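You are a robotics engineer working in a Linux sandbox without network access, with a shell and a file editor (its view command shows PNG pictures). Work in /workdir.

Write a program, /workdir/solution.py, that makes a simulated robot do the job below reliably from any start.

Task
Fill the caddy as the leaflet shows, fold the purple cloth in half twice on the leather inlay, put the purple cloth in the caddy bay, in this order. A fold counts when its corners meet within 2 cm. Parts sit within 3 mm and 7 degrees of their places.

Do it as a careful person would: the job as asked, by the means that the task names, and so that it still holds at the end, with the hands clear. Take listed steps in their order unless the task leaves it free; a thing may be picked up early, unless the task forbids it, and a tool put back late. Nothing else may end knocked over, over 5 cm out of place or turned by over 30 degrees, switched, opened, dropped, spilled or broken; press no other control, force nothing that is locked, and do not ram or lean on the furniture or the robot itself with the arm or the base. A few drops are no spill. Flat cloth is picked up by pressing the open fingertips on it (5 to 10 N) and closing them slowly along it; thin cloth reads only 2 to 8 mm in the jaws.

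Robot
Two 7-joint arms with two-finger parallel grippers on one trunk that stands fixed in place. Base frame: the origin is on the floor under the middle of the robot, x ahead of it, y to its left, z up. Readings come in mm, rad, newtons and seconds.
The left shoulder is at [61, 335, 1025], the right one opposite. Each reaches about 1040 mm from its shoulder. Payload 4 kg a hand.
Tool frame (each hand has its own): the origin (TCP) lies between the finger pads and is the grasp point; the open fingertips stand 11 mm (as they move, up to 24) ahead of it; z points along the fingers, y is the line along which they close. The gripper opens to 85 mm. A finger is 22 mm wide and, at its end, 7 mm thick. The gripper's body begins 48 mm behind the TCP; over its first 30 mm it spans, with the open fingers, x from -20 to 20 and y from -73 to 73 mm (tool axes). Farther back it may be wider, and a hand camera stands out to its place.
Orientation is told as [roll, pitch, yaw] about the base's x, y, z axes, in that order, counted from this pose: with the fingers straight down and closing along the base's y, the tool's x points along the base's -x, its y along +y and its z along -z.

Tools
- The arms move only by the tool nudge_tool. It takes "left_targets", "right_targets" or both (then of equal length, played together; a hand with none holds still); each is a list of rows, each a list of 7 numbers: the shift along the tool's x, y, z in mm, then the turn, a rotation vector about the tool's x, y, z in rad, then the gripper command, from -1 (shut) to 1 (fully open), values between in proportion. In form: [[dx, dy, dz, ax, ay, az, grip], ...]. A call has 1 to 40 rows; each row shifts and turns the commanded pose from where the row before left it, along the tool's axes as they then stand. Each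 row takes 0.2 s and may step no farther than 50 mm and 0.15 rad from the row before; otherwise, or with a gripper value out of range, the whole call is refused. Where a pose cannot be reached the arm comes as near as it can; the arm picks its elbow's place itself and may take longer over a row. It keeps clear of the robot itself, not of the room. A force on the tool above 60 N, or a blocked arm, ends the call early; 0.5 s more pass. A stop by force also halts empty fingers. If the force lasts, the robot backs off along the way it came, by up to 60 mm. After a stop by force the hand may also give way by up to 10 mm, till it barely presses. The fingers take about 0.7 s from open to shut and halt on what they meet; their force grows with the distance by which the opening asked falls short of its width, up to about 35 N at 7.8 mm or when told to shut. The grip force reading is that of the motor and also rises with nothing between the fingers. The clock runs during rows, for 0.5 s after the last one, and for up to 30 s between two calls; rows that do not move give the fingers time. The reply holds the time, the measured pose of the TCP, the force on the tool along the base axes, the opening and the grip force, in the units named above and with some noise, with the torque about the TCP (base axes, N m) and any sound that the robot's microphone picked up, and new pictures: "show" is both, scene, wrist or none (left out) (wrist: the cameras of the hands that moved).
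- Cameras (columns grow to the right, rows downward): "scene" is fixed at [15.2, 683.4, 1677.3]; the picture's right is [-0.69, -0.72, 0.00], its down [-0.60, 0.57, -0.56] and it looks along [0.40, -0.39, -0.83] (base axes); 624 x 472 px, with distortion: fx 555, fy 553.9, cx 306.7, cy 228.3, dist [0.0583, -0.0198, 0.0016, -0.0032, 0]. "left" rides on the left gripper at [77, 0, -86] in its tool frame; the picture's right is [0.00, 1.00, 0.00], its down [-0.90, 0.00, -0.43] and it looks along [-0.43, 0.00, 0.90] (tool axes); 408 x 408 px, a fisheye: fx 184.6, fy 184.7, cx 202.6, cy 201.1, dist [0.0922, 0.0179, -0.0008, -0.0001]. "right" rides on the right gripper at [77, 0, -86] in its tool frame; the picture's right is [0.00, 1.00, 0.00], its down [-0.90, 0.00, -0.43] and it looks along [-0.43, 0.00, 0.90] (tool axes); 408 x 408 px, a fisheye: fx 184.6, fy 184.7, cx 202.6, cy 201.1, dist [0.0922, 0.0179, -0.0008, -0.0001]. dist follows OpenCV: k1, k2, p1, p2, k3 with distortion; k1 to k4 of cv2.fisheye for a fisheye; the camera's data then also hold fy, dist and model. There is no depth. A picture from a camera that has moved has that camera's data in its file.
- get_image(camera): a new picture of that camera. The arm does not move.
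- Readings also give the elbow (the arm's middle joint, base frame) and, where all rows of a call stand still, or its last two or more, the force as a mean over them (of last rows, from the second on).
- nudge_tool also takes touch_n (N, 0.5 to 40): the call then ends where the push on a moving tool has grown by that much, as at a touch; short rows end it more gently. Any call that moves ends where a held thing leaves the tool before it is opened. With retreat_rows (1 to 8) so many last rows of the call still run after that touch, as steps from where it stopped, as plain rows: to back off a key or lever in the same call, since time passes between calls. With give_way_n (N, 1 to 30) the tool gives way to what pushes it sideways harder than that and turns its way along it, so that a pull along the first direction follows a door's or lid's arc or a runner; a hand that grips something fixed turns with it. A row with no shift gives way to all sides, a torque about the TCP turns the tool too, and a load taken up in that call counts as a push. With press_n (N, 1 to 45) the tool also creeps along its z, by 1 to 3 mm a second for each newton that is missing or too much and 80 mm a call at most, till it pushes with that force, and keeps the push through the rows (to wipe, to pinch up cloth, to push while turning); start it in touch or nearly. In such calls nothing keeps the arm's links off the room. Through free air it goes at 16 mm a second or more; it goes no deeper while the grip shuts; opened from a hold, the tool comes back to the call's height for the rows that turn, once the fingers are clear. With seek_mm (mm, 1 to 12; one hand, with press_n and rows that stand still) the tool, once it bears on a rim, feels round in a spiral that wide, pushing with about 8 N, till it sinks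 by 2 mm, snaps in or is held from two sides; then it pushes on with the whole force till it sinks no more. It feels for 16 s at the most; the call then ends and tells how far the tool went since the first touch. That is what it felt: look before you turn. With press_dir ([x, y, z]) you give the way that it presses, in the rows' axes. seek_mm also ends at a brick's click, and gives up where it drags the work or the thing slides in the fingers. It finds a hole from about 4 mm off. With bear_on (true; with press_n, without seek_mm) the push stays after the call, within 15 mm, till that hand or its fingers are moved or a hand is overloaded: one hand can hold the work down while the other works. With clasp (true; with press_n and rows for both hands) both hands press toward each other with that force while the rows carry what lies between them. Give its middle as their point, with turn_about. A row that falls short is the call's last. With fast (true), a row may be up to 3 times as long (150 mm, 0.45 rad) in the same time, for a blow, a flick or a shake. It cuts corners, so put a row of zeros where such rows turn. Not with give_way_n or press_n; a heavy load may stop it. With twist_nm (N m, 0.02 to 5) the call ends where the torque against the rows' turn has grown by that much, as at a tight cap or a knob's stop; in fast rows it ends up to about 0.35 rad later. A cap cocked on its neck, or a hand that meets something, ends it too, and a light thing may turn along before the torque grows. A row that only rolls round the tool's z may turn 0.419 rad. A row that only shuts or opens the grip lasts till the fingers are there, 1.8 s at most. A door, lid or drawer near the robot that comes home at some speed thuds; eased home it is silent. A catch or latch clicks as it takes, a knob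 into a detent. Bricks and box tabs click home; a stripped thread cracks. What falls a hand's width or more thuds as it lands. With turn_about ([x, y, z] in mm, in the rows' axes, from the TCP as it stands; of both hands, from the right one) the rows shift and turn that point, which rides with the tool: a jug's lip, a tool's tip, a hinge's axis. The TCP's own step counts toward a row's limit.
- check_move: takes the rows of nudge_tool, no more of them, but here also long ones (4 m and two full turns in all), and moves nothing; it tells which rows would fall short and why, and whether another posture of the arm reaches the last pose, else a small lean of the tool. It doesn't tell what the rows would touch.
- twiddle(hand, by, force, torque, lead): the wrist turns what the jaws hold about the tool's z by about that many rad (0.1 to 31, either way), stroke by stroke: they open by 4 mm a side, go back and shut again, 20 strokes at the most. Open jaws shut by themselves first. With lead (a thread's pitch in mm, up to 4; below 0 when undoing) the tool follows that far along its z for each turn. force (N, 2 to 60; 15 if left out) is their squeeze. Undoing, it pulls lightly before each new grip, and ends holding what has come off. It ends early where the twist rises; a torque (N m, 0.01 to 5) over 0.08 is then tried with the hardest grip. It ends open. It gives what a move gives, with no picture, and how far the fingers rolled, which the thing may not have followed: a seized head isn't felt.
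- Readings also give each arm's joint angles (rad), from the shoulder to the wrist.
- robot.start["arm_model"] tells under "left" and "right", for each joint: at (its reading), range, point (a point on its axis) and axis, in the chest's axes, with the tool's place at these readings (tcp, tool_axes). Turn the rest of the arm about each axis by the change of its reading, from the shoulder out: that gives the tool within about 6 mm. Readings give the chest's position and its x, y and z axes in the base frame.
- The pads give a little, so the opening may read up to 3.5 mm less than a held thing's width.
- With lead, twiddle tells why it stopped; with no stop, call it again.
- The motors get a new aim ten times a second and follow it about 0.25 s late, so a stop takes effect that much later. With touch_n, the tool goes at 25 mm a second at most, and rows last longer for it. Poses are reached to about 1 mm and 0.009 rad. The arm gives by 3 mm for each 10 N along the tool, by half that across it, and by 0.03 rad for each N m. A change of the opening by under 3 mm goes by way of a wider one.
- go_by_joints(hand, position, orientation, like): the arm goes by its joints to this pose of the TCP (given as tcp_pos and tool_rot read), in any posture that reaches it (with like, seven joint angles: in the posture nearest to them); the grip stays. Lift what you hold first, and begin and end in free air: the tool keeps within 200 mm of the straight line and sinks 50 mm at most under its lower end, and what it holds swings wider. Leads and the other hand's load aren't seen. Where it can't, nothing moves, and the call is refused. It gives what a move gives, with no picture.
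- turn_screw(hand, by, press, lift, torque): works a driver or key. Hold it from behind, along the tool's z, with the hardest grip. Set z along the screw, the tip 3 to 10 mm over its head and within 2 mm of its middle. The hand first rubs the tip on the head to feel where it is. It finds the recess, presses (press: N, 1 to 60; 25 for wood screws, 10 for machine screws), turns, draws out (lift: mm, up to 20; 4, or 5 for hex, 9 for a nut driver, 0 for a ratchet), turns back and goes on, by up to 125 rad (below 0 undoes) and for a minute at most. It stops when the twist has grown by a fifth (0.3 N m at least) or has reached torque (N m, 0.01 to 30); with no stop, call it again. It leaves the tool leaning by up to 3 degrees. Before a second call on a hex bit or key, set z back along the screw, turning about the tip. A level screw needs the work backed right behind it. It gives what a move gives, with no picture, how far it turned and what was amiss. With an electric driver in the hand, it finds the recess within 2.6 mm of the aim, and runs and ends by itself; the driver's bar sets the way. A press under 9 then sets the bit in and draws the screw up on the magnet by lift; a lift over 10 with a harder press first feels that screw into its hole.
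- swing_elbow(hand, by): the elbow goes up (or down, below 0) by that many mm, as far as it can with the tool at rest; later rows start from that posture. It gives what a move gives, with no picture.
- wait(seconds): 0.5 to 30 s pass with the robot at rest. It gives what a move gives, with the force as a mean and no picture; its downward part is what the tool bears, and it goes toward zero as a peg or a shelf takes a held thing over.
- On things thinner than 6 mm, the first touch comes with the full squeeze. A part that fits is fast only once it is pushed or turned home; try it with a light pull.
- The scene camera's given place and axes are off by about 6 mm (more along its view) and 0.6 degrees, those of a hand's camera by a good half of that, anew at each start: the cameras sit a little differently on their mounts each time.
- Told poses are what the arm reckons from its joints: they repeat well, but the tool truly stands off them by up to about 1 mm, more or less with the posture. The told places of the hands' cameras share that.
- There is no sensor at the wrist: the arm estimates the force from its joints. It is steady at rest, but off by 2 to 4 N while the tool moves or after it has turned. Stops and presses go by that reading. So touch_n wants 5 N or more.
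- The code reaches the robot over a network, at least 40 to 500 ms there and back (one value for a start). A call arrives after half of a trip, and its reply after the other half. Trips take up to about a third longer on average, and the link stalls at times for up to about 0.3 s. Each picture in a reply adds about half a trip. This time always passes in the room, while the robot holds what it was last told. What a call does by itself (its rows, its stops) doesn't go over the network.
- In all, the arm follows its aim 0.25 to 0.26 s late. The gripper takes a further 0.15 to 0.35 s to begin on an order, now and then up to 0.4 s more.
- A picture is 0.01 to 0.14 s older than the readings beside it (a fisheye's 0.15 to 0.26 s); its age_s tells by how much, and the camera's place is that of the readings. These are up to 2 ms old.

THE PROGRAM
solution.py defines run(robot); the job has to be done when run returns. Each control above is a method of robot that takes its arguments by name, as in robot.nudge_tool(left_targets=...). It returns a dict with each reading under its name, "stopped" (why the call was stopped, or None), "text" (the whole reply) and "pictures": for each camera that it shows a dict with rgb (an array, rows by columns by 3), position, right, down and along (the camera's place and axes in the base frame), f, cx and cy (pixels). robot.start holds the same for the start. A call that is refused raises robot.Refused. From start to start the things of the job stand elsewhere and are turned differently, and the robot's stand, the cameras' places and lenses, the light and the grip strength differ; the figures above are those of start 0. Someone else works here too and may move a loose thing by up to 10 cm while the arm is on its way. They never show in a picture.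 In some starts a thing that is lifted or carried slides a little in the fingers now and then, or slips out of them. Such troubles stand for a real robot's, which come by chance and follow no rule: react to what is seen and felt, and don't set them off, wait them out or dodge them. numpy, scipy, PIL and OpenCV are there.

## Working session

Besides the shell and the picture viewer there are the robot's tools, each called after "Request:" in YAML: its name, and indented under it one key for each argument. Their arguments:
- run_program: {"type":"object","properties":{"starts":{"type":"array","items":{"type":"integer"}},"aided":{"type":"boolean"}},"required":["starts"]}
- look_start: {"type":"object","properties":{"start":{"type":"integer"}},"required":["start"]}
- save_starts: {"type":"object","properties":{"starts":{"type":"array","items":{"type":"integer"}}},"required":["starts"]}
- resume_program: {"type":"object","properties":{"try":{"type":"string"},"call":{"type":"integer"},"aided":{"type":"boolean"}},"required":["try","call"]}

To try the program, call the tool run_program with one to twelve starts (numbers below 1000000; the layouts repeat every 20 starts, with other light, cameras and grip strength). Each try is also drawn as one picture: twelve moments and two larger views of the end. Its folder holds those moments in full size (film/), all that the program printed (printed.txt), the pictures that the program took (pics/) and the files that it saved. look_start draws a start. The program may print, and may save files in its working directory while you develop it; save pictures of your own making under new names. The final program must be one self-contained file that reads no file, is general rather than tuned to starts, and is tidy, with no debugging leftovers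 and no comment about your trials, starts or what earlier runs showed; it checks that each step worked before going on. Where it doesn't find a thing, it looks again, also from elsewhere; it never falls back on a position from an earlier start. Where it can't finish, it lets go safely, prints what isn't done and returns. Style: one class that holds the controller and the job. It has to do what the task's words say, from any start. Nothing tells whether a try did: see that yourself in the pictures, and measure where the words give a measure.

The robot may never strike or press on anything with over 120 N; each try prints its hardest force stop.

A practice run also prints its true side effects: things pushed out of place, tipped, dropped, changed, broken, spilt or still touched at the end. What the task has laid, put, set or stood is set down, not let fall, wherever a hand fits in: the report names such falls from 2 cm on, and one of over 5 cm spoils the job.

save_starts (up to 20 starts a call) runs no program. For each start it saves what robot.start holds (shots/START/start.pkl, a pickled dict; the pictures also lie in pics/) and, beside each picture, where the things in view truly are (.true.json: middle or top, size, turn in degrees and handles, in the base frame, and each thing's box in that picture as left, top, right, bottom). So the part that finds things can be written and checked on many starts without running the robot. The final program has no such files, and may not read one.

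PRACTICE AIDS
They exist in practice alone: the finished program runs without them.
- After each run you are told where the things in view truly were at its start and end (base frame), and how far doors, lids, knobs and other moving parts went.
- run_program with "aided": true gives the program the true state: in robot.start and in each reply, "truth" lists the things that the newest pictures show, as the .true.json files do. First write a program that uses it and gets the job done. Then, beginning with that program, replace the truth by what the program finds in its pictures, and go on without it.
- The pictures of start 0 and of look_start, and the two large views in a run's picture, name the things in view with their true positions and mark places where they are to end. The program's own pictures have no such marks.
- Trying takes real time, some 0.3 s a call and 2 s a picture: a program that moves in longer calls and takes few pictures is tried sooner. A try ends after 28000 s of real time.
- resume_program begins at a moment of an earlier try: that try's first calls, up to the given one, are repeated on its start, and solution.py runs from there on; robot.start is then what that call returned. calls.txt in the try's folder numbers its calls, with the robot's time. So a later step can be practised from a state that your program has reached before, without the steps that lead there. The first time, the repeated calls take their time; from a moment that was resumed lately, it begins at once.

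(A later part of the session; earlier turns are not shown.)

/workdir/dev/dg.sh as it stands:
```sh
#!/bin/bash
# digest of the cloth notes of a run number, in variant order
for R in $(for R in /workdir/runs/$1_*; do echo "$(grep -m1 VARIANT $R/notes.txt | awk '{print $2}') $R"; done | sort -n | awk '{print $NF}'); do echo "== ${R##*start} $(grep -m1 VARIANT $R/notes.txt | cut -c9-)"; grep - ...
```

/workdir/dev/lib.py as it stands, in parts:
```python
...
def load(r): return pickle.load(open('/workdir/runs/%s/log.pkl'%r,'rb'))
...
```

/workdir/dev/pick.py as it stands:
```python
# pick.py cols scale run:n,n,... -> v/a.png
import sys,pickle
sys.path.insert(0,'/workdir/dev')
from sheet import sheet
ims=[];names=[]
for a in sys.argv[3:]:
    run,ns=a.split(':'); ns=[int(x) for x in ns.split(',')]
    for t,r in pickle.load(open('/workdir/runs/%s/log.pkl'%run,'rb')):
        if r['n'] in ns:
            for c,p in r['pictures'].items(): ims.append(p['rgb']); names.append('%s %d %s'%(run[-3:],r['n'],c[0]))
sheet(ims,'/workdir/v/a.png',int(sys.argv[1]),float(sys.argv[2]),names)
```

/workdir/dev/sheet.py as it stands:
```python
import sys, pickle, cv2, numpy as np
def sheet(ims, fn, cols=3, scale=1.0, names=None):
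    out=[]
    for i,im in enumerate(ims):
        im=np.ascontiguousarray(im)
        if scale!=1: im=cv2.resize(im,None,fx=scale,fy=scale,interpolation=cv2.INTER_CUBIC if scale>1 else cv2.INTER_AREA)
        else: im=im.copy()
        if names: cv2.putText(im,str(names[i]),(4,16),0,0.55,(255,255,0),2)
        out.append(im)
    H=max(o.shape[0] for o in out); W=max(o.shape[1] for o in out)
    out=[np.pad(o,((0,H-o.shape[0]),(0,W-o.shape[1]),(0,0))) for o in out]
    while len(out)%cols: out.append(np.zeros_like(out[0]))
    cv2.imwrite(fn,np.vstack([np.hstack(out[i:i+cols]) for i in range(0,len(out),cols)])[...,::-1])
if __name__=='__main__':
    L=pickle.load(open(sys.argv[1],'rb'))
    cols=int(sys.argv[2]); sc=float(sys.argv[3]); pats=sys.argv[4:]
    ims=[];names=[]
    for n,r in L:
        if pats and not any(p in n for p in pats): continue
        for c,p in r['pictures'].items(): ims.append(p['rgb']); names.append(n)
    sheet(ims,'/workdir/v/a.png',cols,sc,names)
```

Request:
run_program:
  starts: [273,275,268,272,260,262,263,264,265,267,269,270]
  aided: true

```text
start 273: the program ran to its end; ended at 541 s after 264 calls; force stops 0; side effects: none; picture: runs/087_start273/film.png
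truly, at the start (base frame, mm): silver dip jar middle [680.0, -125.0, 769.0], turned -64.0 degrees; polish bottle middle [631.0, 55.0, 781.0], turned 125.0 degrees; rinse bottle middle [483.0, -107.0, 781.0], turned -26.0 degrees; rouge stick middle [540.0, 14.0, 770.0], turned -177.0 degrees; swab tube middle [478.0, -269.0, 772.0], turned -116.0 degrees; wax stick middle [524.0, -43.0, 770.0], turned -87.0 degrees; dusting brush middle [588.0, -163.0, 780.0], turned 57.0 degrees; purple cloth middle [572.0, 128.0, 740.0], its own corners [[444.0, 259.0, 741.0], [439.0, 10.0, 741.0], [692.0, 3.0, 741.0], [696.0, 252.0, 742.0]], 100% lying open; leather inlay top [570.0, 130.0, 740.0], turned -90.0 degrees; caddy bay top [509.0, 420.0, 745.0], turned -90.0 degrees; grey goods tray middle [565.0, -145.0, 745.0], turned -90.0 degrees; caddy middle [565.0, 420.0, 754.0], turned -90.0 degrees
truly, at the end (base frame, mm): silver dip jar middle [688.0, 480.0, 770.0], turned 1.0 degrees; polish bottle middle [692.0, 417.0, 785.0], turned 68.0 degrees; rinse bottle middle [691.0, 358.0, 782.0], turned -23.0 degrees; rouge stick middle [631.0, 486.0, 774.0], turned 127.0 degrees; swab tube middle [631.0, 438.0, 777.0], turned -141.0 degrees; wax stick middle [631.0, 394.0, 775.0], turned -57.0 degrees; dusting brush middle [630.0, 351.0, 781.0], turned 26.0 degrees; purple cloth middle [521.0, 421.0, 754.0], its own corners [[478.0, 486.0, 748.0], [460.0, 460.0, 746.0], [474.0, 481.0, 746.0], [476.0, 484.0, 746.0]], 23% lying open; leather inlay top [570.0, 130.0, 740.0], turned -90.0 degrees; caddy bay top [509.0, 420.0, 745.0], turned -90.0 degrees; caddy middle [565.0, 420.0, 754.0], turned -90.0 degrees
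The caddy is filled and the folded cloth lies in its bay.

start 275: the program ran to its end; ended at 460 s after 192 calls; force stops 0; side effects: none; picture: runs/087_start275/film.png
truly, at the start (base frame, mm): silver dip jar middle [502.0, 5.0, 769.0], turned 61.0 degrees; polish bottle middle [650.0, 26.0, 784.0], turned 7.0 degrees; rinse bottle middle [617.0, 127.0, 777.0], turned -65.0 degrees; rouge stick middle [482.0, -117.0, 769.0], turned -63.0 degrees; swab tube middle [736.0, 159.0, 772.0], turned -126.0 degrees; wax stick middle [383.0, -112.0, 770.0], turned -124.0 degrees; dusting brush middle [826.0, -25.0, 776.0], turned -106.0 degrees; purple cloth middle [571.0, 279.0, 740.0], its own corners [[443.0, 409.0, 741.0], [439.0, 160.0, 741.0], [692.0, 153.0, 741.0], [696.0, 402.0, 742.0]], 100% lying open; leather inlay top [570.0, 280.0, 740.0], turned -90.0 degrees; caddy bay top [508.0, 570.0, 745.0], turned -90.0 degrees; caddy middle [565.0, 570.0, 754.0], turned -90.0 degrees
truly, at the end (base frame, mm): silver dip jar middle [688.0, 340.0, 764.0], turned 168.0 degrees; polish bottle middle [650.0, 26.0, 784.0], turned 7.0 degrees; rinse bottle middle [617.0, 127.0, 777.0], turned -65.0 degrees; rouge stick middle [482.0, -117.0, 769.0], turned -63.0 degrees; swab tube middle [736.0, 159.0, 772.0], turned -126.0 degrees; wax stick middle [383.0, -112.0, 770.0], turned -124.0 degrees; dusting brush middle [826.0, -25.0, 776.0], turned -106.0 degrees; purple cloth middle [571.0, 279.0, 740.0], its own corners [[443.0, 409.0, 741.0], [439.0, 160.0, 741.0], [692.0, 153.0, 741.0], [696.0, 402.0, 742.0]], 100% lying open; leather inlay top [570.0, 280.0, 740.0], turned -90.0 degrees; caddy bay top [508.0, 570.0, 745.0], turned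 -90.0 degrees; silver care set leaflet middle [903.0, 222.0, 873.0], turned -93.0 degrees; caddy middle [565.0, 570.0, 754.0], turned -90.0 degrees; grey goods tray middle [565.0, 5.0, 745.0], turned -90.0 degrees
Looking again: there is no room for the hand at the silver dip jar.
Looking again: the silver dip jar has moved.
Looking again: the left hand did not get there: stopped in row 5 (left hand): the held thing left the tool; the commanded pose is now the measured one.
Looking again: there is no room for the hand at the silver dip jar.
Stopped: there is no room for the hand at the silver dip jar. Not done: fill the caddy; find the cloth; fold the cloth once; fold it again; put it in the bay.

start 268: the program ran to its end; ended at 607 s after 254 calls; force stops 0; side effects: none; picture: runs/087_start268/film.png
truly, at the start (base frame, mm): silver dip jar middle [445.0, -189.0, 765.0], turned 156.0 degrees; polish bottle middle [399.0, 60.0, 780.0], turned 91.0 degrees; rinse bottle middle [267.0, 188.0, 777.0], turned -26.0 degrees; rouge stick middle [385.0, -64.0, 773.0], turned 25.0 degrees; swab tube middle [504.0, 141.0, 773.0], turned 110.0 degrees; wax stick middle [447.0, -73.0, 774.0], turned -45.0 degrees; dusting brush middle [490.0, -64.0, 780.0], turned 142.0 degrees; purple cloth middle [422.0, 228.0, 740.0], its own corners [[294.0, 359.0, 741.0], [289.0, 110.0, 741.0], [542.0, 103.0, 741.0], [546.0, 352.0, 742.0]], 100% lying open; leather inlay top [420.0, 230.0, 740.0], turned -90.0 degrees; caddy bay top [359.0, 520.0, 745.0], turned -90.0 degrees; grey goods tray middle [415.0, -45.0, 745.0], turned -90.0 degrees; caddy middle [415.0, 520.0, 754.0], turned -90.0 degrees; silver care set leaflet middle [759.0, 219.0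, 873.0], turned -102.0 degrees
truly, at the end (base frame, mm): silver dip jar middle [539.0, 580.0, 770.0], turned 163.0 degrees; polish bottle middle [541.0, 517.0, 785.0], turned 47.0 degrees; rinse bottle middle [541.0, 458.0, 782.0], turned -21.0 degrees; rouge stick middle [480.0, 586.0, 774.0], turned 33.0 degrees; swab tube middle [481.0, 537.0, 777.0], turned 69.0 degrees; wax stick middle [481.0, 492.0, 775.0], turned -52.0 degrees; dusting brush middle [480.0, 451.0, 781.0], turned 125.0 degrees; purple cloth middle [341.0, 521.0, 752.0], its own corners [[299.0, 584.0, 749.0], [283.0, 570.0, 746.0], [281.0, 586.0, 746.0], [293.0, 580.0, 747.0]], 26% lying open; leather inlay top [420.0, 230.0, 740.0], turned -90.0 degrees; caddy bay top [359.0, 520.0, 745.0], turned -90.0 degrees; caddy middle [415.0, 520.0, 754.0], turned -90.0 degrees
The caddy is filled and the folded cloth lies in its bay.

start 272: the program ran to its end; ended at 571 s after 268 calls; force stops 0; side effects: none; picture: runs/087_start272/film.png
truly, at the start (base frame, mm): silver dip jar middle [344.0, 18.0, 766.0], turned -78.0 degrees; polish bottle middle [434.0, -270.0, 780.0], turned -139.0 degrees; rinse bottle middle [335.0, -275.0, 777.0], turned 49.0 degrees; rouge stick middle [345.0, -133.0, 773.0], turned -102.0 degrees; swab tube middle [592.0, -123.0, 772.0], turned 78.0 degrees; wax stick middle [577.0, 52.0, 770.0], turned -25.0 degrees; dusting brush middle [447.0, -137.0, 780.0], turned 149.0 degrees; purple cloth middle [434.0, 97.0, 740.0], its own corners [[315.0, 236.0, 741.0], [295.0, -12.0, 741.0], [546.0, -36.0, 741.0], [566.0, 212.0, 742.0]], 100% lying open; leather inlay top [420.0, 130.0, 740.0], turned -90.0 degrees; caddy bay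 top [359.0, 420.0, 745.0], turned -90.0 degrees; caddy middle [415.0, 420.0, 754.0], turned -90.0 degrees; grey goods tray middle [415.0, -145.0, 745.0], turned -90.0 degrees; silver care set leaflet middle [738.0, 167.0, 873.0], turned -96.0 degrees
truly, at the end (base frame, mm): silver dip jar middle [538.0, 481.0, 770.0], turned -73.0 degrees; rinse bottle middle [541.0, 358.0, 782.0], turned 27.0 degrees; rouge stick middle [482.0, 487.0, 774.0], turned -84.0 degrees; swab tube middle [481.0, 438.0, 777.0], turned 42.0 degrees; wax stick middle [480.0, 393.0, 775.0], turned -4.0 degrees; dusting brush middle [480.0, 352.0, 781.0], turned -143.0 degrees; purple cloth middle [337.0, 421.0, 754.0], its own corners [[279.0, 481.0, 749.0], [284.0, 470.0, 746.0], [292.0, 480.0, 746.0], [288.0, 481.0, 747.0]], 22% lying open; leather inlay top [420.0, 130.0, 740.0], turned -90.0 degrees; caddy bay top [358.0, 420.0, 745.0], turned -90.0 degrees; caddy middle [415.0, 420.0, 754.0], turned -90.0 degrees
The caddy is filled and the folded cloth lies in its bay.

start 260: the program ran to its end; ended at 630 s after 352 calls; force stops 0; side effects: none; picture: runs/087_start260/film.png
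truly, at the start (base frame, mm): silver dip jar middle [590.0, 197.0, 766.0], turned -43.0 degrees; polish bottle middle [341.0, 130.0, 780.0], turned 1.0 degrees; rinse bottle middle [510.0, 53.0, 781.0], turned 138.0 degrees; rouge stick middle [397.0, 204.0, 770.0], turned 56.0 degrees; swab tube middle [470.0, -26.0, 776.0], turned 62.0 degrees; wax stick middle [513.0, 116.0, 771.0], turned 102.0 degrees; dusting brush middle [567.0, 41.0, 780.0], turned 160.0 degrees; purple cloth middle [504.0, 230.0, 740.0], its own corners [[379.0, 363.0, 741.0], [370.0, 113.0, 741.0], [622.0, 102.0, 741.0], [630.0, 351.0, 742.0]], 100% lying open; leather inlay top [520.0, 280.0, 740.0], turned -90.0 degrees; caddy bay top [458.0, 570.0, 745.0], turned -90.0 degrees; caddy middle [515.0, 570.0, 754.0], turned -90.0 degrees
truly, at the end (base frame, mm): silver dip jar middle [639.0, 630.0, 770.0], turned -67.0 degrees; polish bottle middle [640.0, 568.0, 785.0], turned -47.0 degrees; rinse bottle middle [641.0, 508.0, 782.0], turned 142.0 degrees; rouge stick middle [397.0, 204.0, 770.0], turned 56.0 degrees; swab tube middle [470.0, -26.0, 776.0], turned 62.0 degrees; wax stick middle [513.0, 116.0, 771.0], turned 102.0 degrees; dusting brush middle [567.0, 41.0, 780.0], turned 160.0 degrees; purple cloth middle [504.0, 230.0, 740.0], its own corners [[379.0, 363.0, 741.0], [370.0, 113.0, 741.0], [622.0, 102.0, 741.0], [630.0, 351.0, 742.0]], 100% lying open; leather inlay top [520.0, 280.0, 740.0], turned -90.0 degrees; caddy bay top [458.0, 570.0, 745.0], turned -90.0 degrees; caddy middle [515.0, 570.0, 754.0], turned -90.0 degrees
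Looking again: the left hand did not get there: stopped in row 4 (left hand): the held thing left the tool; the commanded pose is now the measured one.
Looking again: the left hand did not get there: stopped in row 4 (left hand): the held thing left the tool; the commanded pose is now the measured one.
Looking again: the polish bottle is not where it was.
Looking again: the polish bottle is not where it was.
Looking again: the polish bottle is not where it was.
Looking again: the rouge stick is not where it was.
Looking again: the rouge stick is not where it was.
Looking again: the rouge stick is not where it was.
Stopped: not all parts went in. Not done: fill the caddy; find the cloth; fold the cloth once; fold it again; put it in the bay.

start 262: the program ran to its end; ended at 576 s after 271 calls; force stops 0; side effects: none; picture: runs/087_start262/film.png
truly, at the start (base frame, mm): silver dip jar middle [406.0, -4.0, 766.0], turned -179.0 degrees; polish bottle middle [634.0, -130.0, 784.0], turned 123.0 degrees; rinse bottle middle [362.0, -277.0, 777.0], turned 143.0 degrees; rouge stick middle [363.0, -182.0, 773.0], turned -162.0 degrees; swab tube middle [667.0, 5.0, 772.0], turned -151.0 degrees; wax stick middle [500.0, -293.0, 770.0], turned -147.0 degrees; dusting brush middle [396.0, -104.0, 780.0], turned 11.0 degrees; purple cloth middle [503.0, 76.0, 740.0], its own corners [[376.0, 207.0, 741.0], [369.0, -42.0, 741.0], [622.0, -51.0, 741.0], [628.0, 198.0, 742.0]], 100% lying open; leather inlay top [520.0, 130.0, 740.0], turned -90.0 degrees; caddy bay top [458.0, 420.0, 745.0], turned -90.0 degrees; grey goods tray middle [498.0, -147.0, 745.0], turned -91.0 degrees; caddy middle [515.0, 420.0, 754.0], turned -90.0 degrees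; silver care set leaflet middle [831.0, 213.0, 873.0], turned -83.0 degrees
truly, at the end (base frame, mm): silver dip jar middle [639.0, 480.0, 770.0], turned 179.0 degrees; polish bottle middle [641.0, 417.0, 785.0], turned 81.0 degrees; rouge stick middle [581.0, 486.0, 774.0], turned -101.0 degrees; swab tube middle [581.0, 439.0, 777.0], turned 160.0 degrees; wax stick middle [580.0, 394.0, 775.0], turned -70.0 degrees; dusting brush middle [580.0, 352.0, 781.0], turned 82.0 degrees; purple cloth middle [442.0, 423.0, 756.0], its own corners [[401.0, 489.0, 749.0], [403.0, 477.0, 747.0], [417.0, 494.0, 746.0], [413.0, 486.0, 747.0]], 21% lying open; leather inlay top [520.0, 130.0, 740.0], turned -90.0 degrees; caddy bay top [458.0, 420.0, 745.0], turned -90.0 degrees; caddy middle [515.0, 420.0, 754.0], turned -90.0 degrees
Looking again: the left hand did not get there: out of reach.
The caddy is filled and the folded cloth lies in its bay.

start 263: the program ran to its end; ended at 605 s after 294 calls; force stops 0; side effects: none; picture: runs/087_start263/film.png
truly, at the start (base frame, mm): silver dip jar middle [530.0, -230.0, 765.0], turned -24.0 degrees; polish bottle middle [646.0, 100.0, 780.0], turned -132.0 degrees; rinse bottle middle [759.0, 2.0, 777.0], turned 112.0 degrees; rouge stick middle [450.0, -200.0, 769.0], turned 121.0 degrees; swab tube middle [333.0, 19.0, 772.0], turned 111.0 degrees; wax stick middle [527.0, -58.0, 774.0], turned 104.0 degrees; dusting brush middle [646.0, -16.0, 780.0], turned -81.0 degrees; purple cloth middle [521.0, 229.0, 740.0], its own corners [[394.0, 359.0, 741.0], [389.0, 110.0, 741.0], [642.0, 103.0, 740.0], [646.0, 352.0, 742.0]], 100% lying open; leather inlay top [520.0, 230.0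, 740.0], turned -90.0 degrees; caddy bay top [458.0, 520.0, 745.0], turned -90.0 degrees; caddy middle [515.0, 520.0, 754.0], turned -90.0 degrees; silver care set leaflet middle [869.0, 290.0, 873.0], turned -103.0 degrees
truly, at the end (base frame, mm): silver dip jar middle [640.0, 581.0, 770.0], turned -21.0 degrees; polish bottle middle [641.0, 518.0, 785.0], turned 163.0 degrees; rinse bottle middle [642.0, 459.0, 782.0], turned 56.0 degrees; rouge stick middle [581.0, 586.0, 774.0], turned 141.0 degrees; swab tube middle [581.0, 537.0, 777.0], turned 67.0 degrees; wax stick middle [580.0, 494.0, 775.0], turned 131.0 degrees; dusting brush middle [580.0, 451.0, 781.0], turned -14.0 degrees; purple cloth middle [444.0, 519.0, 754.0], its own corners [[400.0, 584.0, 750.0], [393.0, 573.0, 746.0], [394.0, 580.0, 746.0], [396.0, 583.0, 747.0]], 25% lying open; leather inlay top [520.0, 230.0, 740.0], turned -90.0 degrees; caddy bay top [458.0, 520.0, 745.0], turned -90.0 degrees; caddy middle [515.0, 520.0, 754.0], turned -90.0 degrees
Looking again: the left hand did not get there: stopped in row 4 (left hand): the held thing left the tool; the commanded pose is now the measured one.
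The caddy is filled and the folded cloth lies in its bay.

start 264: the program ran to its end; ended at 617 s after 245 calls; force stops 0; side effects: none; picture: runs/087_start264/film.png
truly, at the start (base frame, mm): silver dip jar middle [395.0, 97.0, 765.0], turned 7.0 degrees; polish bottle middle [562.0, -178.0, 780.0], turned -68.0 degrees; rinse bottle middle [558.0, 99.0, 778.0], turned 170.0 degrees; rouge stick middle [392.0, 12.0, 773.0], turned -128.0 degrees; swab tube middle [639.0, 164.0, 773.0], turned -56.0 degrees; wax stick middle [427.0, -41.0, 774.0], turned -137.0 degrees; dusting brush middle [484.0, 7.0, 780.0], turned -77.0 degrees; purple cloth middle [546.0, 206.0, 740.0], its own corners [[385.0, 292.0, 741.0], [456.0, 53.0, 741.0], [698.0, 122.0, 741.0], [627.0, 361.0, 742.0]], 100% lying open; leather inlay top [520.0, 230.0, 740.0], turned -90.0 degrees; caddy bay top [459.0, 520.0, 745.0], turned -90.0 degrees; caddy middle [515.0, 520.0, 754.0], turned -90.0 degrees
truly, at the end (base frame, mm): silver dip jar middle [639.0, 586.0, 770.0], turned 6.0 degrees; polish bottle middle [641.0, 523.0, 785.0], turned -126.0 degrees; rinse bottle middle [642.0, 465.0, 782.0], turned -176.0 degrees; rouge stick middle [580.0, 591.0, 774.0], turned -117.0 degrees; swab tube middle [580.0, 545.0, 777.0], turned -108.0 degrees; wax stick middle [582.0, 499.0, 775.0], turned -146.0 degrees; dusting brush middle [581.0, 457.0, 781.0], turned -95.0 degrees; purple cloth middle [464.0, 531.0, 750.0], its own corners [[397.0, 588.0, 748.0], [412.0, 588.0, 746.0], [415.0, 592.0, 746.0], [408.0, 592.0, 746.0]], 26% lying open; leather inlay top [520.0, 230.0, 740.0], turned -90.0 degrees; caddy bay top [458.0, 526.0, 745.0], turned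 -90.0 degrees; caddy middle [515.0, 526.0, 754.0], turned -90.0 degrees
The caddy is filled and the folded cloth lies in its bay.

start 265: the program ran to its end; ended at 616 s after 294 calls; force stops 0; side effects: none; picture: runs/087_start265/film.png
truly, at the start (base frame, mm): silver dip jar middle [776.0, -57.0, 765.0], turned -7.0 degrees; polish bottle middle [453.0, -70.0, 784.0], turned -68.0 degrees; rinse bottle middle [548.0, -197.0, 777.0], turned -88.0 degrees; rouge stick middle [370.0, -169.0, 769.0], turned -134.0 degrees; swab tube middle [388.0, -38.0, 772.0], turned -109.0 degrees; wax stick middle [645.0, -82.0, 774.0], turned 52.0 degrees; dusting brush middle [716.0, 122.0, 776.0], turned -76.0 degrees; purple cloth middle [580.0, 127.0, 740.0], its own corners [[445.0, 251.0, 741.0], [454.0, 1.0, 741.0], [706.0, 8.0, 741.0], [697.0, 257.0, 742.0]], 100% lying open; leather inlay top [570.0, 180.0, 740.0], turned -90.0 degrees; caddy bay top [508.0, 470.0, 745.0], turned -90.0 degrees; grey goods tray middle [565.0, -95.0, 745.0], turned -90.0 degrees; caddy middle [565.0, 470.0, 754.0], turned -90.0 degrees; silver care set leaflet middle [887.0, 261.0, 873.0], turned -83.0 degrees
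truly, at the end (base frame, mm): silver dip jar middle [689.0, 530.0, 770.0], turned 54.0 degrees; polish bottle middle [691.0, 467.0, 785.0], turned -119.0 degrees; rinse bottle middle [692.0, 408.0, 782.0], turned -110.0 degrees; rouge stick middle [632.0, 536.0, 774.0], turned -115.0 degrees; swab tube middle [632.0, 488.0, 777.0], turned -137.0 degrees; wax stick middle [630.0, 443.0, 775.0], turned 54.0 degrees; dusting brush middle [630.0, 402.0, 781.0], turned -4.0 degrees; purple cloth middle [514.0, 471.0, 751.0], its own corners [[451.0, 531.0, 750.0], [463.0, 525.0, 746.0], [464.0, 529.0, 746.0], [463.0, 535.0, 747.0]], 25% lying open; leather inlay top [570.0, 180.0, 740.0], turned -90.0 degrees; caddy bay top [508.0, 470.0, 745.0], turned -90.0 degrees; caddy middle [565.0, 470.0, 754.0], turned -90.0 degrees
Looking again: the left hand did not get there: stopped in row 4 (left hand): the held thing left the tool; the commanded pose is now the measured one.
The caddy is filled and the folded cloth lies in its bay.

start 267: the program ran to its end; ended at 626 s after 355 calls; force stops 0; side effects: none; picture: runs/087_start267/film.png
truly, at the start (base frame, mm): silver dip jar middle [546.0, 80.0, 765.0], turned 39.0 degrees; polish bottle middle [414.0, -145.0, 780.0], turned 62.0 degrees; rinse bottle middle [444.0, -1.0, 781.0], turned -11.0 degrees; rouge stick middle [530.0, -163.0, 769.0], turned -5.0 degrees; swab tube middle [344.0, 130.0, 772.0], turned -26.0 degrees; wax stick middle [320.0, -91.0, 770.0], turned -119.0 degrees; dusting brush middle [717.0, 20.0, 776.0], turned 35.0 degrees; purple cloth middle [583.0, 235.0, 740.0], its own corners [[432.0, 338.0, 741.0], [476.0, 93.0, 741.0], [725.0, 135.0, 741.0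], [681.0, 380.0, 742.0]], 100% lying open; leather inlay top [520.0, 230.0, 740.0], turned -90.0 degrees; caddy bay top [459.0, 520.0, 745.0], turned -90.0 degrees; caddy middle [515.0, 520.0, 754.0], turned -90.0 degrees; grey goods tray middle [515.0, -45.0, 745.0], turned -90.0 degrees
truly, at the end (base frame, mm): silver dip jar middle [640.0, 580.0, 770.0], turned 45.0 degrees; polish bottle middle [641.0, 517.0, 785.0], turned 12.0 degrees; rinse bottle middle [641.0, 458.0, 782.0], turned -18.0 degrees; rouge stick middle [581.0, 586.0, 774.0], turned 22.0 degrees; swab tube middle [344.0, 130.0, 772.0], turned -26.0 degrees; wax stick middle [581.0, 494.0, 775.0], turned -88.0 degrees; dusting brush middle [717.0, 20.0, 776.0], turned 35.0 degrees; purple cloth middle [583.0, 235.0, 740.0], its own corners [[432.0, 338.0, 741.0], [476.0, 93.0, 741.0], [725.0, 135.0, 741.0], [681.0, 380.0, 742.0]], 100% lying open; leather inlay top [520.0, 230.0, 740.0], turned -90.0 degrees; caddy bay top [459.0, 520.0, 745.0], turned -90.0 degrees; caddy middle [515.0, 520.0, 754.0], turned -90.0 degrees
Looking again: the swab tube is not where it was.
Looking again: the swab tube is not where it was.
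Looking again: there is no room for the hand at the swab tube.
Looking again: the swab tube is not where it was.
Looking again: the swab tube is not where it was.
Looking again: the swab tube is not where it was.
Looking again: the swab tube is not where it was.
Looking again: the swab tube is not where it was.
Stopped: not all parts went in. Not done: fill the caddy; find the cloth; fold the cloth once; fold it again; put it in the bay.

start 269: the program ran to its end; ended at 624 s after 276 calls; force stops 0; side effects: none; picture: runs/087_start269/film.png
truly, at the start (base frame, mm): silver dip jar middle [430.0, 55.0, 766.0], turned -124.0 degrees; polish bottle middle [585.0, 36.0, 780.0], turned -55.0 degrees; rinse bottle middle [410.0, -277.0, 777.0], turned 171.0 degrees; rouge stick middle [334.0, -119.0, 773.0], turned -28.0 degrees; swab tube middle [242.0, -19.0, 772.0], turned -53.0 degrees; wax stick middle [475.0, -51.0, 774.0], turned 131.0 degrees; dusting brush middle [242.0, -161.0, 776.0], turned -127.0 degrees; purple cloth middle [394.0, 142.0, 740.0], its own corners [[275.0, 281.0, 741.0], [255.0, 32.0, 741.0], [506.0, 10.0, 741.0], [526.0, 258.0, 742.0]], 100% lying open; leather inlay top [420.0, 180.0, 740.0], turned -90.0 degrees; caddy bay top [359.0, 470.0, 745.0], turned -90.0 degrees; caddy middle [415.0, 470.0, 754.0], turned -90.0 degrees; grey goods tray middle [415.0, -95.0, 745.0], turned -90.0 degrees; silver care set leaflet middle [738.0, 163.0, 873.0], turned -87.0 degrees
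truly, at the end (base frame, mm): silver dip jar middle [539.0, 535.0, 770.0], turned -131.0 degrees; polish bottle middle [540.0, 472.0, 785.0], turned -131.0 degrees; rinse bottle middle [539.0, 413.0, 782.0], turned 149.0 degrees; rouge stick middle [482.0, 543.0, 774.0], turned -17.0 degrees; swab tube middle [479.0, 496.0, 777.0], turned -74.0 degrees; wax stick middle [479.0, 450.0, 775.0], turned 173.0 degrees; dusting brush middle [478.0, 408.0, 781.0], turned -31.0 degrees; purple cloth middle [366.0, 479.0, 751.0], its own corners [[307.0, 542.0, 750.0], [314.0, 536.0, 746.0], [315.0, 540.0, 746.0], [314.0, 543.0, 747.0]], 24% lying open; leather inlay top [420.0, 180.0, 740.0], turned -90.0 degrees; caddy bay top [357.0, 479.0, 745.0], turned -91.0 degrees; caddy middle [414.0, 478.0, 754.0], turned -91.0 degrees
Looking again: the left hand did not get there: stopped in row 4 (left hand): the held thing left the tool; the commanded pose is now the measured one.
The caddy is filled and the folded cloth lies in its bay.

start 270: the program ran to its end; ended at 737 s after 313 calls; force stops 0; side effects: none; picture: runs/087_start270/film.png
truly, at the start (base frame, mm): silver dip jar middle [321.0, -196.0, 765.0], turned 103.0 degrees; polish bottle middle [481.0, 4.0, 781.0], turned -25.0 degrees; rinse bottle middle [420.0, -127.0, 781.0], turned -12.0 degrees; rouge stick middle [607.0, 28.0, 770.0], turned 55.0 degrees; swab tube middle [591.0, -105.0, 776.0], turned 128.0 degrees; wax stick middle [678.0, -4.0, 770.0], turned 111.0 degrees; dusting brush middle [503.0, -149.0, 780.0], turned 77.0 degrees; purple cloth middle [580.0, 118.0, 740.0], its own corners [[426.0, 217.0, 741.0], [477.0, -27.0, 741.0], [725.0, 22.0, 741.0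], [674.0, 266.0, 742.0]], 100% lying open; leather inlay top [520.0, 130.0, 740.0], turned -90.0 degrees; caddy bay top [458.0, 420.0, 745.0], turned -90.0 degrees; grey goods tray middle [515.0, -145.0, 745.0], turned -90.0 degrees; caddy middle [515.0, 420.0, 754.0], turned -90.0 degrees
truly, at the end (base frame, mm): silver dip jar middle [639.0, 481.0, 770.0], turned 111.0 degrees; polish bottle middle [641.0, 417.0, 785.0], turned -68.0 degrees; rinse bottle middle [642.0, 358.0, 782.0], turned -17.0 degrees; rouge stick middle [581.0, 486.0, 774.0], turned 56.0 degrees; swab tube middle [581.0, 437.0, 777.0], turned 74.0 degrees; wax stick middle [580.0, 392.0, 775.0], turned 132.0 degrees; dusting brush middle [581.0, 351.0, 781.0], turned 157.0 degrees; purple cloth middle [467.0, 419.0, 753.0], its own corners [[407.0, 483.0, 747.0], [440.0, 472.0, 745.0], [423.0, 479.0, 746.0], [424.0, 484.0, 746.0]], 24% lying open; leather inlay top [520.0, 130.0, 740.0], turned -90.0 degrees; caddy bay top [458.0, 420.0, 745.0], turned -90.0 degrees; caddy middle [515.0, 420.0, 754.0], turned -90.0 degrees
Looking again: the left hand did not get there: out of reach.
The caddy is filled and the folded cloth lies in its bay.
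```

```bash
cd /workdir; for s in 260 275 267; do echo == $s; grep -vE "^   TROUBLE in (scan|grasp|insert)" runs/087_start$s/notes.txt | cut -c1-190 | head -60; done
```

```text
== 260
   joints right 4 [-1.164, 0.134, -0.653, 1.716, -0.005, 1.166, 0.524]
   joints left 7 [-0.504, 0.051, -0.518, 1.789, 0.024, 1.134, -0.019]
   find_holes 21 [514.5 568.2 767.5   0.1]
survey 21 [519. 277. 740.   0.] [733. 220. 740.   0.] [514.7 569.6 767.5   0.3] [-1.1 -3.5  3.6  0.1  5.7  0.1 -0.9]
scan 33 dus 0.68 e0 pol 0.65 e1 rou 0.63 e1 rin 0.59 e0 wax 0.53 e1 sil 0.42 e0 swa 0.42 e2
   STOP 43 83.5 nudge_tool stopped in row 4 (left hand): the held thing left the tool; the commanded pose is now the measured one [589.6, 196.2, 881.0]
scan 60 pol 0.75 e1 dus 0.69 e0 rou 0.58 e2 rin 0.57 e0 wax 0.50 e1 sil 0.40 e1 swa 0.38 e1
   STOP 69 139.4 nudge_tool stopped in row 4 (left hand): the held thing left the tool; the commanded pose is now the measured one [591.0, 197.9, 881.9]
scan 86 pol 0.72 e1 dus 0.71 e0 rin 0.60 e0 rou 0.59 e2 wax 0.53 e1 sil 0.45 e1 swa 0.43 e2
silver 96 t183 score 0.37 6.5 err [  0.6   0.5 -91.5] pose [-0.3  0.1] hold [ 0.   0.3 46. ] w 48.0 q [-0.2  0.2  1.1 -0.4]
      in True 105 [-3.   0.2] [515.1 570.1 767.5   0.3]
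rinse  117 t217 score 0.59 7.2 err [  0.5  -0.8 -92.7] pose [-47.   -0.1] hold [ 0.   0.  52.9] w 31.6 q [-0.4  0.3  1.1  0. ]
      in True 126 [-43.4  -0.1] [514.4 568.9 767.5   0.2]
scan 159 pol 0.80 e1 dus 0.77 e0 rou 0.66 e2 wax 0.61 e1 swa 0.51 e3
scan 192 pol 0.81 e1 dus 0.70 e0 rou 0.67 e1 wax 0.64 e1 swa 0.52 e3
scan 233 pol 0.79 e1 dus 0.76 e0 rou 0.66 e2 wax 0.65 e1 swa 0.52 e3
polish 259 t473 score 0.54 5.8 err [ -0.4   1.  -96.1] pose [-21.2   0.1] hold [ 0.  -0.2 58.4] w 38.0 q [-0.3  0.2  0.8 -0.4]
      in True 268 [-68.1  -0. ] [514.8 569.5 767.5   0.2]
scan 301 dus 0.78 e0 rou 0.69 e2 wax 0.62 e1 swa 0.51 e1
scan 334 dus 0.74 e0 rou 0.63 e1 wax 0.60 e1 swa 0.50 e2
end 352 629.7 elbow 264.1 260
== 275
   joints right 4 [-1.161, 0.133, -0.651, 1.716, 0.0, 1.168, 0.522]
   joints left 7 [-0.599, 0.052, -0.62, 1.785, 0.037, 1.138, -0.03]
   find_holes 21 [567.2 571.5 767.5   0.1]
survey 21 [570. 277. 740.   0.] [811. 223. 740.  -2.] [564.7 570.3 767.5   0. ] [-2.7  0.2  4.  -3.   3.   1.  -0.7]
scan 33 rou 1.03 e1 dus 0.96 e0 wax 0.92 e1 sil 0.81 e0 swa 0.80 e0 pol 0.63 e0 rin 0.59 e1
scan 68 rou 1.04 e0 dus 1.01 e0 wax 0.90 e0 swa 0.83 e1 sil 0.81 e0 pol 0.63 e0 rin 0.60 e1
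   joints left 90 [-0.59, 0.054, -0.609, 1.785, 0.035, 1.136, -0.028]
scan 102 dus 1.06 e0 rou 1.01 e0 sil 0.93 e0 wax 0.93 e0 swa 0.86 e1 pol 0.60 e0 rin 0.60 e1
   MOVED 122 273.9 silver dip jar [502.0, 5.0, 769.0] [499.0, 3.0, 769.0] 61.0 61.0 tilt 0 tcp [508.2, -13.2, 768.2]
silver 123 t276 score 0.23 4.6 err [  16.2  -29.5 -111. ] pose [117.9 -25. ] hold [65.  -2.2 40.9] w 50.4 q [ 0.2 -0.8  0.5 -2. ]
      set down 128 [690.1 339.5 869.8 -89.8  65.1   0.3]
   STOP 141 323.0 nudge_tool stopped in row 5 (left hand): the held thing left the tool; the commanded pose is now the measured one [686.2, 354.6, 872.2]
   joints left 147 [-0.51, 0.049, -0.524, 1.787, 0.03, 1.136, -0.014]
scan 171 wax 0.98 e0 dus 0.93 e0 rou 0.85 e0 swa 0.81 e0 rin 0.68 e0 pol 0.63 e0 sil 0.84L e1
silver 189 t450 score 0.86 7.7 err [   0.1    1.  -104. ] pose [ 78.4 -14.9] hold [75.  -2.  37.4] w 46.8 q [-0.3  0.   1.4 -1.3]
   TROUBLE in set_down 189 there is no room for the hand at the silver dip jar
   TROUBLE in set_down 189 there is no room for the hand at the silver dip jar
end 192 459.9 elbow 332.1 128
== 267
   joints right 4 [-1.159, 0.141, -0.651, 1.709, 0.0, 1.176, 0.52]
   joints left 7 [-0.576, 0.056, -0.602, 1.784, 0.04, 1.141, -0.038]
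   find_holes 21 [516.1 520.9 767.5  -0. ]
survey 21 [519. 229. 740.   0.] [769. 256. 740.  -2.] [514.7 520.6 767.5   0.1] [-1.3 -1.5  1.8 -2.4  4.5 -0.5 -0.8]
scan 33 dus 0.96 e1 wax 0.92 e1 swa 0.91 e1 pol 0.90 e1 rin 0.87 e1 sil 0.60 e1 rou 0.60 e1
silver 45 t90 score 0.55 7.7 err [ -1.1   0.6 -96.6] pose [-12.5  -0.1] hold [ 0.   0.1 46.5] w 47.6 q [-0.2  0.1  1.1 -0.3]
      in True 51 [-7.1  0.1] [514.8 521.1 767.5   0.1]
rinse  61 t122 score 0.92 8.8 err [ -0.    0.9 -94.4] pose [-26.1  -0.1] hold [ 0.   0.3 52.1] w 31.6 q [-0.2  0.2  1.  -0.4]
      in True 70 [-32.8   0. ] [514.6 520.2 767.5   0.1]
polish 82 t158 score 0.72 8.4 err [ -0.2   1.  -95.9] pose [-23.5  -0.1] hold [ 0.  -0.1 58.6] w 37.4 q [-0.1  0.1  1.2 -0.6]
      in True 91 [-72.7  -0.1] [515.1 520.9 767.5   0.1]
rouge  103 t196 score 0.45 6.5 err [  1.3   0.6 -97.2] pose [-31.7  10. ] hold [10.   0.7 51.4] w 26.9 q [-0.1  0.1  1.1 -0.3]
      in True 112 [-4.  10.1] [514.2 521.2 767.5   0.1]
wax st 124 t235 score 0.71 8.0 err [ -0.6   1.2 -98.3] pose [-28.6   0. ] hold [ 0.  -0.1 50.1] w 18.7 q [-0.2  0.1  1.  -0.6]
      in True 130 [2. 0.] [514.6 520.3 767.5   0.1]
   joints left 140 [-0.557, 0.058, -0.586, 1.784, 0.042, 1.136, -0.037]
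scan 152 dus 1.08 e1 swa 0.85 e1
scan 174 dus 1.02 e1 swa 0.90 e1
scan 211 swa 1.01 e1 dus 0.89 e1
scan 244 swa 0.97 e1 dus 0.91 e1
scan 278 swa 0.95 e2 dus 0.90 e1
scan 311 swa 0.96 e1 dus 0.90 e1
scan 344 swa 0.98 e1 dus 0.91 e1
end 355 626.1 elbow 283.9 83
```

```bash
cd /workdir; ./dev/dg.sh 087 '^cloth|pinched|hang|tip_r|pinch_mid|has_moved' 2>/dev/null| cut -c1-120
```

```text
== 260 
== 262 
 pk pinched 204 w 2.0 2.0 al [-109 -106 112 105] ac [243 -6 -7 242] z [1 1 1 2]
 hang 207 w 2.0 2.0 al [10 8 2 11] ac [242 244 -5 -7] z [16 10 12 11]
cloth 219 size [129 257] strip L [8 -5 -1] R [12 -4 0]
 pk pinched 231 w 8.4 3.2 al [-91 93 94 -86] ac [-14 -6 0 -9] z [2 1 1 1]
 hang 233 w 8.1 3.2 al [-14 -22 7 1] ac [-1 -7 -11 -7] z [15 16 13 10]
cloth 244 size [131 133] SPREAD 18 al [3 0 4 -6] ac [3 -9 -2 9] z [2 3 1 2]
 tip_ridge 255 35 w 4.9
 pinch_middle True 10 12 () edges 50.8 -71.9
cloth 264 size [111 138] SPREAD 23 al [0 -2 12 -9] ac [4 -5 -4 5] z [7 9 7 6]
cloth 270 size [118 138] SPREAD 22 al [-1 -1 11 -9] ac [4 -8 -3 7] z [7 9 7 6]
== 263 
 pk pinched 223 w 2.0 2.0 al [-110 -108 108 106] ac [244 -6 -8 242] z [1 1 1 2]
 hang 226 w 2.0 2.0 al [4 3 1 3] ac [243 246 -3 -4] z [18 12 7 6]
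cloth 238 size [130 258] strip L [9 -3 -1] R [4 -2 0]
 pk pinched 251 w 8.8 3.5 al [-93 92 92 -91] ac [-13 -7 -3 -4] z [2 2 1 1]
 hang 253 w 7.2 3.5 al [-11 -15 1 -3] ac [-4 -12 -4 -2] z [16 17 15 13]
cloth 265 size [132 130] SPREAD 14 al [-2 -2 7 -3] ac [2 -6 -3 7] z [2 4 1 1]
 has_moved! 269 [436.3 171.8 743. ] [384. 234.2 742. ]
 pinch_middle False 10 12 () edges 51.1 -73.3
cloth 272 size [131 128] SPREAD 14 al [-2 -2 7 -3] ac [2 -6 -3 7] z [2 4 1 1]
 tip_ridge 284 35 w 6.0
 pinch_middle True 10 8 () edges 54.5 -67.8
cloth 293 size [126 133] SPREAD 14 al [-3 -4 7 0] ac [0 4 -3 -2] z [7 10 6 6]
== 264 
 pk pinched 182 w 1.9 2.6 al [-111 -106 112 103] ac [244 -5 -6 243] z [1 1 1 2]
 hang 185 w 1.9 1.9 al [10 8 1 8] ac [241 244 -5 -7] z [18 11 13 12]
cloth 198 size [129 257] strip L [9 -2 -1] R [4 -2 -1]
 pk pinched 211 w 8.3 3.2 al [-93 91 91 -89] ac [-13 -9 -6 -5] z [2 1 1 1]
 hang 213 w 4.5 3.2 al [3 -12 10 -1] ac [-2 -8 5 7] z [16 15 14 12]
cloth 225 size [136 127] SPREAD 17 al [-1 -1 3 -2] ac [0 -9 2 8] z [1 4 1 1]
 tip_ridge 235 35 w 3.5
 pinch_middle True 10 12 () edges 51.9 -71.6
cloth 244 size [136 125] SPREAD 19 al [-2 2 2 -2] ac [0 -11 4 7] z [6 8 6 6]
== 265 
 pk pinched 233 w 2.1 2.3 al [-111 -108 106 105] ac [244 -5 -7 242] z [1 1 1 2]
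 hang 236 w 2.1 2.1 al [10 -1 -12 -1] ac [241 244 -5 -5] z [17 10 13 10]
cloth 249 size [130 259] strip L [9 -2 -1] R [2 0 0]
 pk pinched 262 w 2.7 3.1 al [-93 90 86 -87] ac [-10 -11 -11 -5] z [2 2 1 1]
 hang 264 w 2.7 3.1 al [-8 -14 14 12] ac [-2 -3 -5 1] z [14 14 18 15]
cloth 276 size [128 132] SPREAD 12 al [-4 -3 6 1] ac [0 -5 -1 6] z [2 4 1 1]
 pinch_middle True 10 12 () edges 52.8 -69.6
cloth 293 size [126 128] SPREAD 14 al [-5 -1 5 1] ac [3 -9 3 4] z [7 10 6 6]
== 267 
== 268 
 pk pinched 182 w 2.1 2.9 al [-111 -104 112 105] ac [239 -10 -9 241] z [1 1 1 2]
 hang 185 w 2.1 2.1 al [6 4 -1 0] ac [241 244 -6 -7] z [17 12 9 9]
cloth 197 size [129 254] strip L [8 -3 -1] R [4 -2 0]
 pk pinched 210 w 12.7 12.5 al [-97 88 92 -92] ac [-12 -20 -15 -6] z [2 2 1 1]
 hang 212 w 12.5 12.0 al [-12 -18 3 2] ac [-5 -9 -16 -15] z [15 16 17 7]
cloth 224 size [132 139] SPREAD 10 al [1 0 4 -6] ac [4 -4 1 -2] z [3 4 1 2]
 tip_ridge 238 35 w 7.3
 tip_ridge 242 -35 w 4.7
 pinch_middle True 10 12 () edges 49.7 -74.8
cloth 253 size [129 138] SPREAD 21 al [0 -5 10 -5] ac [4 10 -5 -8] z [7 9 6 6]
== 269 
 pk pinched 208 w 2.0 2.4 al [-112 -105 112 104] ac [242 -8 -7 242] z [1 1 1 2]
 hang 211 w 2.0 2.0 al [4 2 1 8] ac [241 245 -5 -6] z [18 12 10 9]
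cloth 222 size [129 257] strip L [9 -3 -1] R [4 -2 0]
 pk pinched 235 w 2.8 4.0 al [-92 91 91 -89] ac [-18 -9 -6 -10] z [2 2 1 1]
 hang 237 w 2.8 3.6 al [-7 -12 -2 -3] ac [-4 -11 -6 -1] z [13 14 14 10]
cloth 249 size [131 128] SPREAD 12 al [-2 -2 5 -1] ac [2 -7 -1 5] z [3 4 1 2]
 tip_ridge 260 35 w 3.6
 pinch_middle True 10 12 () edges 52.3 -70.9
cloth 269 size [116 128] SPREAD 9 al [-3 -2 4 0] ac [1 -1 0 0] z [7 11 6 6]
cloth 275 size [125 128] SPREAD 10 al [-3 -1 4 0] ac [1 -6 2 3] z [7 10 6 6]
== 270 
 pk pinched 198 w 2.6 0.0 al [-104 -125 104 87] ac [261 12 -2 247] z [1 1 1 2]
 pk pinched 220 w 3.8 1.9 al [-95 -90 112 87] ac [242 -7 -10 239] z [1 1 1 2]
 pk pinched 240 w 2.9 1.6 al [-86 -104 104 89] ac [256 7 -10 239] z [1 1 1 2]
 hang 243 w 2.9 1.6 al [2 4 -14 -20] ac [239 255 8 3] z [36 37 27 10]
cloth 256 size [124 266] strip L [20 -7 0] R [-15 -7 -1]
 pk pinched 269 w 2.6 3.8 al [-92 91 90 -89] ac [-22 -4 -15 0] z [1 2 1 1]
 hang 271 w 2.6 3.8 al [-13 -15 0 -2] ac [-10 -3 5 -9] z [15 15 15 13]
cloth 282 size [113 133] SPREAD 37 al [-1 -2 4 0] ac [-11 -8 26 -8] z [2 2 1 1]
 pinch_middle True 10 12 () edges 43.5 -59.1
cloth 300 size [104 138] SPREAD 21 al [-4 -4 6 1] ac [-6 0 12 -7] z [6 9 5 6]
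cloth 306 size [110 134] SPREAD 20 al [-4 -4 7 2] ac [-4 -4 13 -5] z [6 9 5 6]
cloth 312 size [122 131] SPREAD 35 al [-5 -3 7 1] ac [0 -17 17 0] z [6 7 5 6]
== 272 
 pk pinched 197 w 2.0 2.0 al [-107 -104 112 105] ac [244 -7 -7 243] z [1 1 1 2]
 hang 200 w 2.0 2.0 al [0 -9 -18 -1] ac [241 244 -5 -7] z [17 12 14 12]
cloth 211 size [130 254] strip L [7 -2 -1] R [2 -1 0]
 pk pinched 224 w 3.2 4.1 al [-92 91 91 -91] ac [-15 -11 -7 -8] z [2 2 1 1]
 hang 226 w 3.2 3.5 al [-8 -13 -2 -3] ac [-6 -12 -3 1] z [13 14 13 11]
cloth 237 size [130 129] SPREAD 16 al [-2 -2 6 -2] ac [0 -8 -1 8] z [2 3 1 2]
 tip_ridge 250 35 w 5.2
 pinch_middle True 10 12 () edges 54.8 -67.8
cloth 261 size [108 132] SPREAD 14 al [-3 -4 9 -2] ac [4 -5 -3 4] z [8 9 6 6]
cloth 267 size [121 129] SPREAD 13 al [-3 -3 8 -2] ac [2 -7 -2 6] z [7 9 6 6]
== 273 
 pk pinched 191 w 2.3 2.1 al [-94 -104 111 99] ac [250 0 -5 244] z [1 1 1 2]
 hang 194 w 2.1 2.1 al [9 3 2 11] ac [244 251 2 -3] z [30 21 12 10]
cloth 206 size [133 261] strip L [1 -9 -1] R [3 -9 0]
 pk pinched 219 w 3.2 3.7 al [-95 79 90 -88] ac [-7 -8 4 -8] z [2 1 1 1]
 hang 221 w 3.2 3.7 al [-11 -21 1 3] ac [3 1 -11 4] z [14 15 28 12]
cloth 232 size [129 129] SPREAD 23 al [-4 -4 13 -5] ac [3 -3 -7 7] z [1 3 1 1]
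 tip_ridge 242 35 w 3.7
 pinch_middle True 10 12 () edges 52.0 -71.4
cloth 251 size [112 134] SPREAD 33 al [-6 -8 18 -3] ac [3 7 -12 1] z [6 8 6 6]
cloth 257 size [111 134] SPREAD 32 al [-6 -8 18 -3] ac [4 7 -12 2] z [6 8 6 6]
cloth 263 size [121 135] SPREAD 32 al [-6 -9 18 -3] ac [4 6 -11 2] z [6 8 6 6]
== 275 
```

```bash
cd /workdir; python - <<'P'
import pickle
L=pickle.load(open('runs/087_start260/log.pkl','rb'))
print([(t[:12],r['n'],[round(x) for x in r['left_tcp_pos']]) for t,r in L if 125<r['n']<175])
P
python dev/pick.py 4 0.8 087_start260:128,130,132,134,136,138,161,163; for s in 263 265 269 262 270; do grep -B2 -A2 STOP runs/087_start$s/notes.txt | cut -c1-200 | head -8; done
```

```text
[('move/locate/', 128, [268, 274, 870]), ('move/locate/', 130, [181, 155, 869]), ('move/scan/fi', 137, [378, 246, 920]), ('move/scan/fi', 139, [379, 77, 920]), ('move/scan/fi', 141, [378, -92, 920]), ('move/scan/fi', 143, [588, -94, 920]), ('move/scan/fi', 145, [589, 77, 920]), ('move/scan/fi', 147, [589, 246, 920]), ('move/scan/fi', 149, [559, 427, 920]), ('move/scan/fi', 151, [479, 577, 920]), ('move/scan/fi', 153, [379, 427, 920]), ('move/scan/fi', 155, [478, 167, 920]), ('move/scan/fi', 157, [478, -173, 920]), ('move/scan/fi', 159, [688, -23, 920]), ('move/locate/', 161, [269, 274, 869]), ('move/locate/', 163, [182, 155, 870]), ('move/scan/fi', 170, [380, 246, 920]), ('move/scan/fi', 172, [379, 77, 920]), ('move/scan/fi', 174, [379, -93, 920])]
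survey 21 [519. 229. 740.   0.] [778. 316. 740. -14.] [514.7 520.  767.5  -0.1] [ 0.2  1.3 -0.1 -0.5 -1.3 -1.8 -0.8]
scan 33 wax 1.41 e1 swa 0.91 e0 dus 0.86 e1 rou 0.86 e0 rin 0.84 e1 sil 0.61 e1 pol 0.57 e0
   STOP 45 90.0 nudge_tool stopped in row 4 (left hand): the held thing left the tool; the commanded pose is now the measured one [529.3, -229.4, 883.9]
   TROUBLE in grasp 45 the left hand did not get there: stopped in row 4 (left hand): the held thing left the tool; the commanded pose is now the measured one
   joints left 51 [-0.618, 0.056, -0.639, 1.787, 0.037, 1.134, -0.028]
--
  pinch_middle False 10 12 () edges 51.1 -73.3
cloth 272 size [131 128] SPREAD 14 (c3 c0 c1 c2) along [-2 -2  7 -3] across [ 2 -6 -3  7] z [2 4 1 1]
rinse  78 t172 score 0.60 7.2 err [ -0.2  -0.8 -97.3] pose [-17.7  19.9] hold [20.   0.5 53.8] w 31.9 q [-0.2  0.4  1.  -0.8]
      in True 87 [-38.5  19.9] [565.4 469.1 767.5   0. ]
   STOP 100 212.8 nudge_tool stopped in row 4 (left hand): the held thing left the tool; the commanded pose is now the measured one [452.0, -70.6, 894.0]
   TROUBLE in grasp 100 the left hand did not get there: stopped in row 4 (left hand): the held thing left the tool; the commanded pose is now the measured one
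   joints left 106 [-0.604, 0.052, -0.625, 1.787, 0.037, 1.134, -0.033]
survey 22 [420. 181. 740.   0.] [643. 157. 740.   2.] [415.  470.3 767.5  -0. ] [ 0.1 -1.6 -3.1 -1.8  2.5  0.2 -0.5]
scan 34 wax 0.99 e0 dus 0.95 e0 swa 0.81 e0 rou 0.65 e1 sil 0.55 e0 rin 0.51 e1 pol 0.44 e1
   STOP 43 98.2 nudge_tool stopped in row 4 (left hand): the held thing left the tool; the commanded pose is now the measured one [429.9, 55.4, 881.4]
   TROUBLE in grasp 43 the left hand did not get there: stopped in row 4 (left hand): the held thing left the tool; the commanded pose is now the measured one
   joints left 49 [-0.506, 0.051, -0.524, 1.787, 0.03, 1.138, -0.026]
--
cloth 222 size [129 257] strip top-bottom L [ 9 -3 -1] R [ 4 -2  0] len 249 at [402. 204.]
  lay 227 [445. 290. -95.] lean [10, 10] half 50
   find_holes 24 [512.2 424.  767.5  -0. ]
survey 24 [519. 127. 740.   0.] [736. 205. 740.   6.] [514.4 420.5 767.5  -0. ] [ 2.3  3.   4.7 -3.9  2.   0.7 -0.6]
   STOP 28 68.9 nudge_tool  85.3
right_finger_force: 0.0
right_joint angles: [-1.119, 0.134, -0.6, 1.712, -0.014, 1.175, 0.529]
   find_holes 24 [514.3 421.1 767.5  -0.2]
survey 24 [519. 130. 740.   0.] [760. 154. 740.   2.] [515.  420.4 767.5   0. ] [ 0.4  1.1  2.7 -1.5 -0.7 -2.4 -0.4]
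   STOP 28 72.5 nudge_tool 85.1
right_finger_force: 0.1
right_joint angles: [-1.157, 0.136, -0.641, 1.714, -0.009, 1.169, 0.529]
--
cloth 256 size [124 266] strip top-bottom L [20 -7  0] R [-15  -7  -1] len 248 at [420. 183.]
  lay 262 [445. 290. -95.] lean [10, 10] half 43
```

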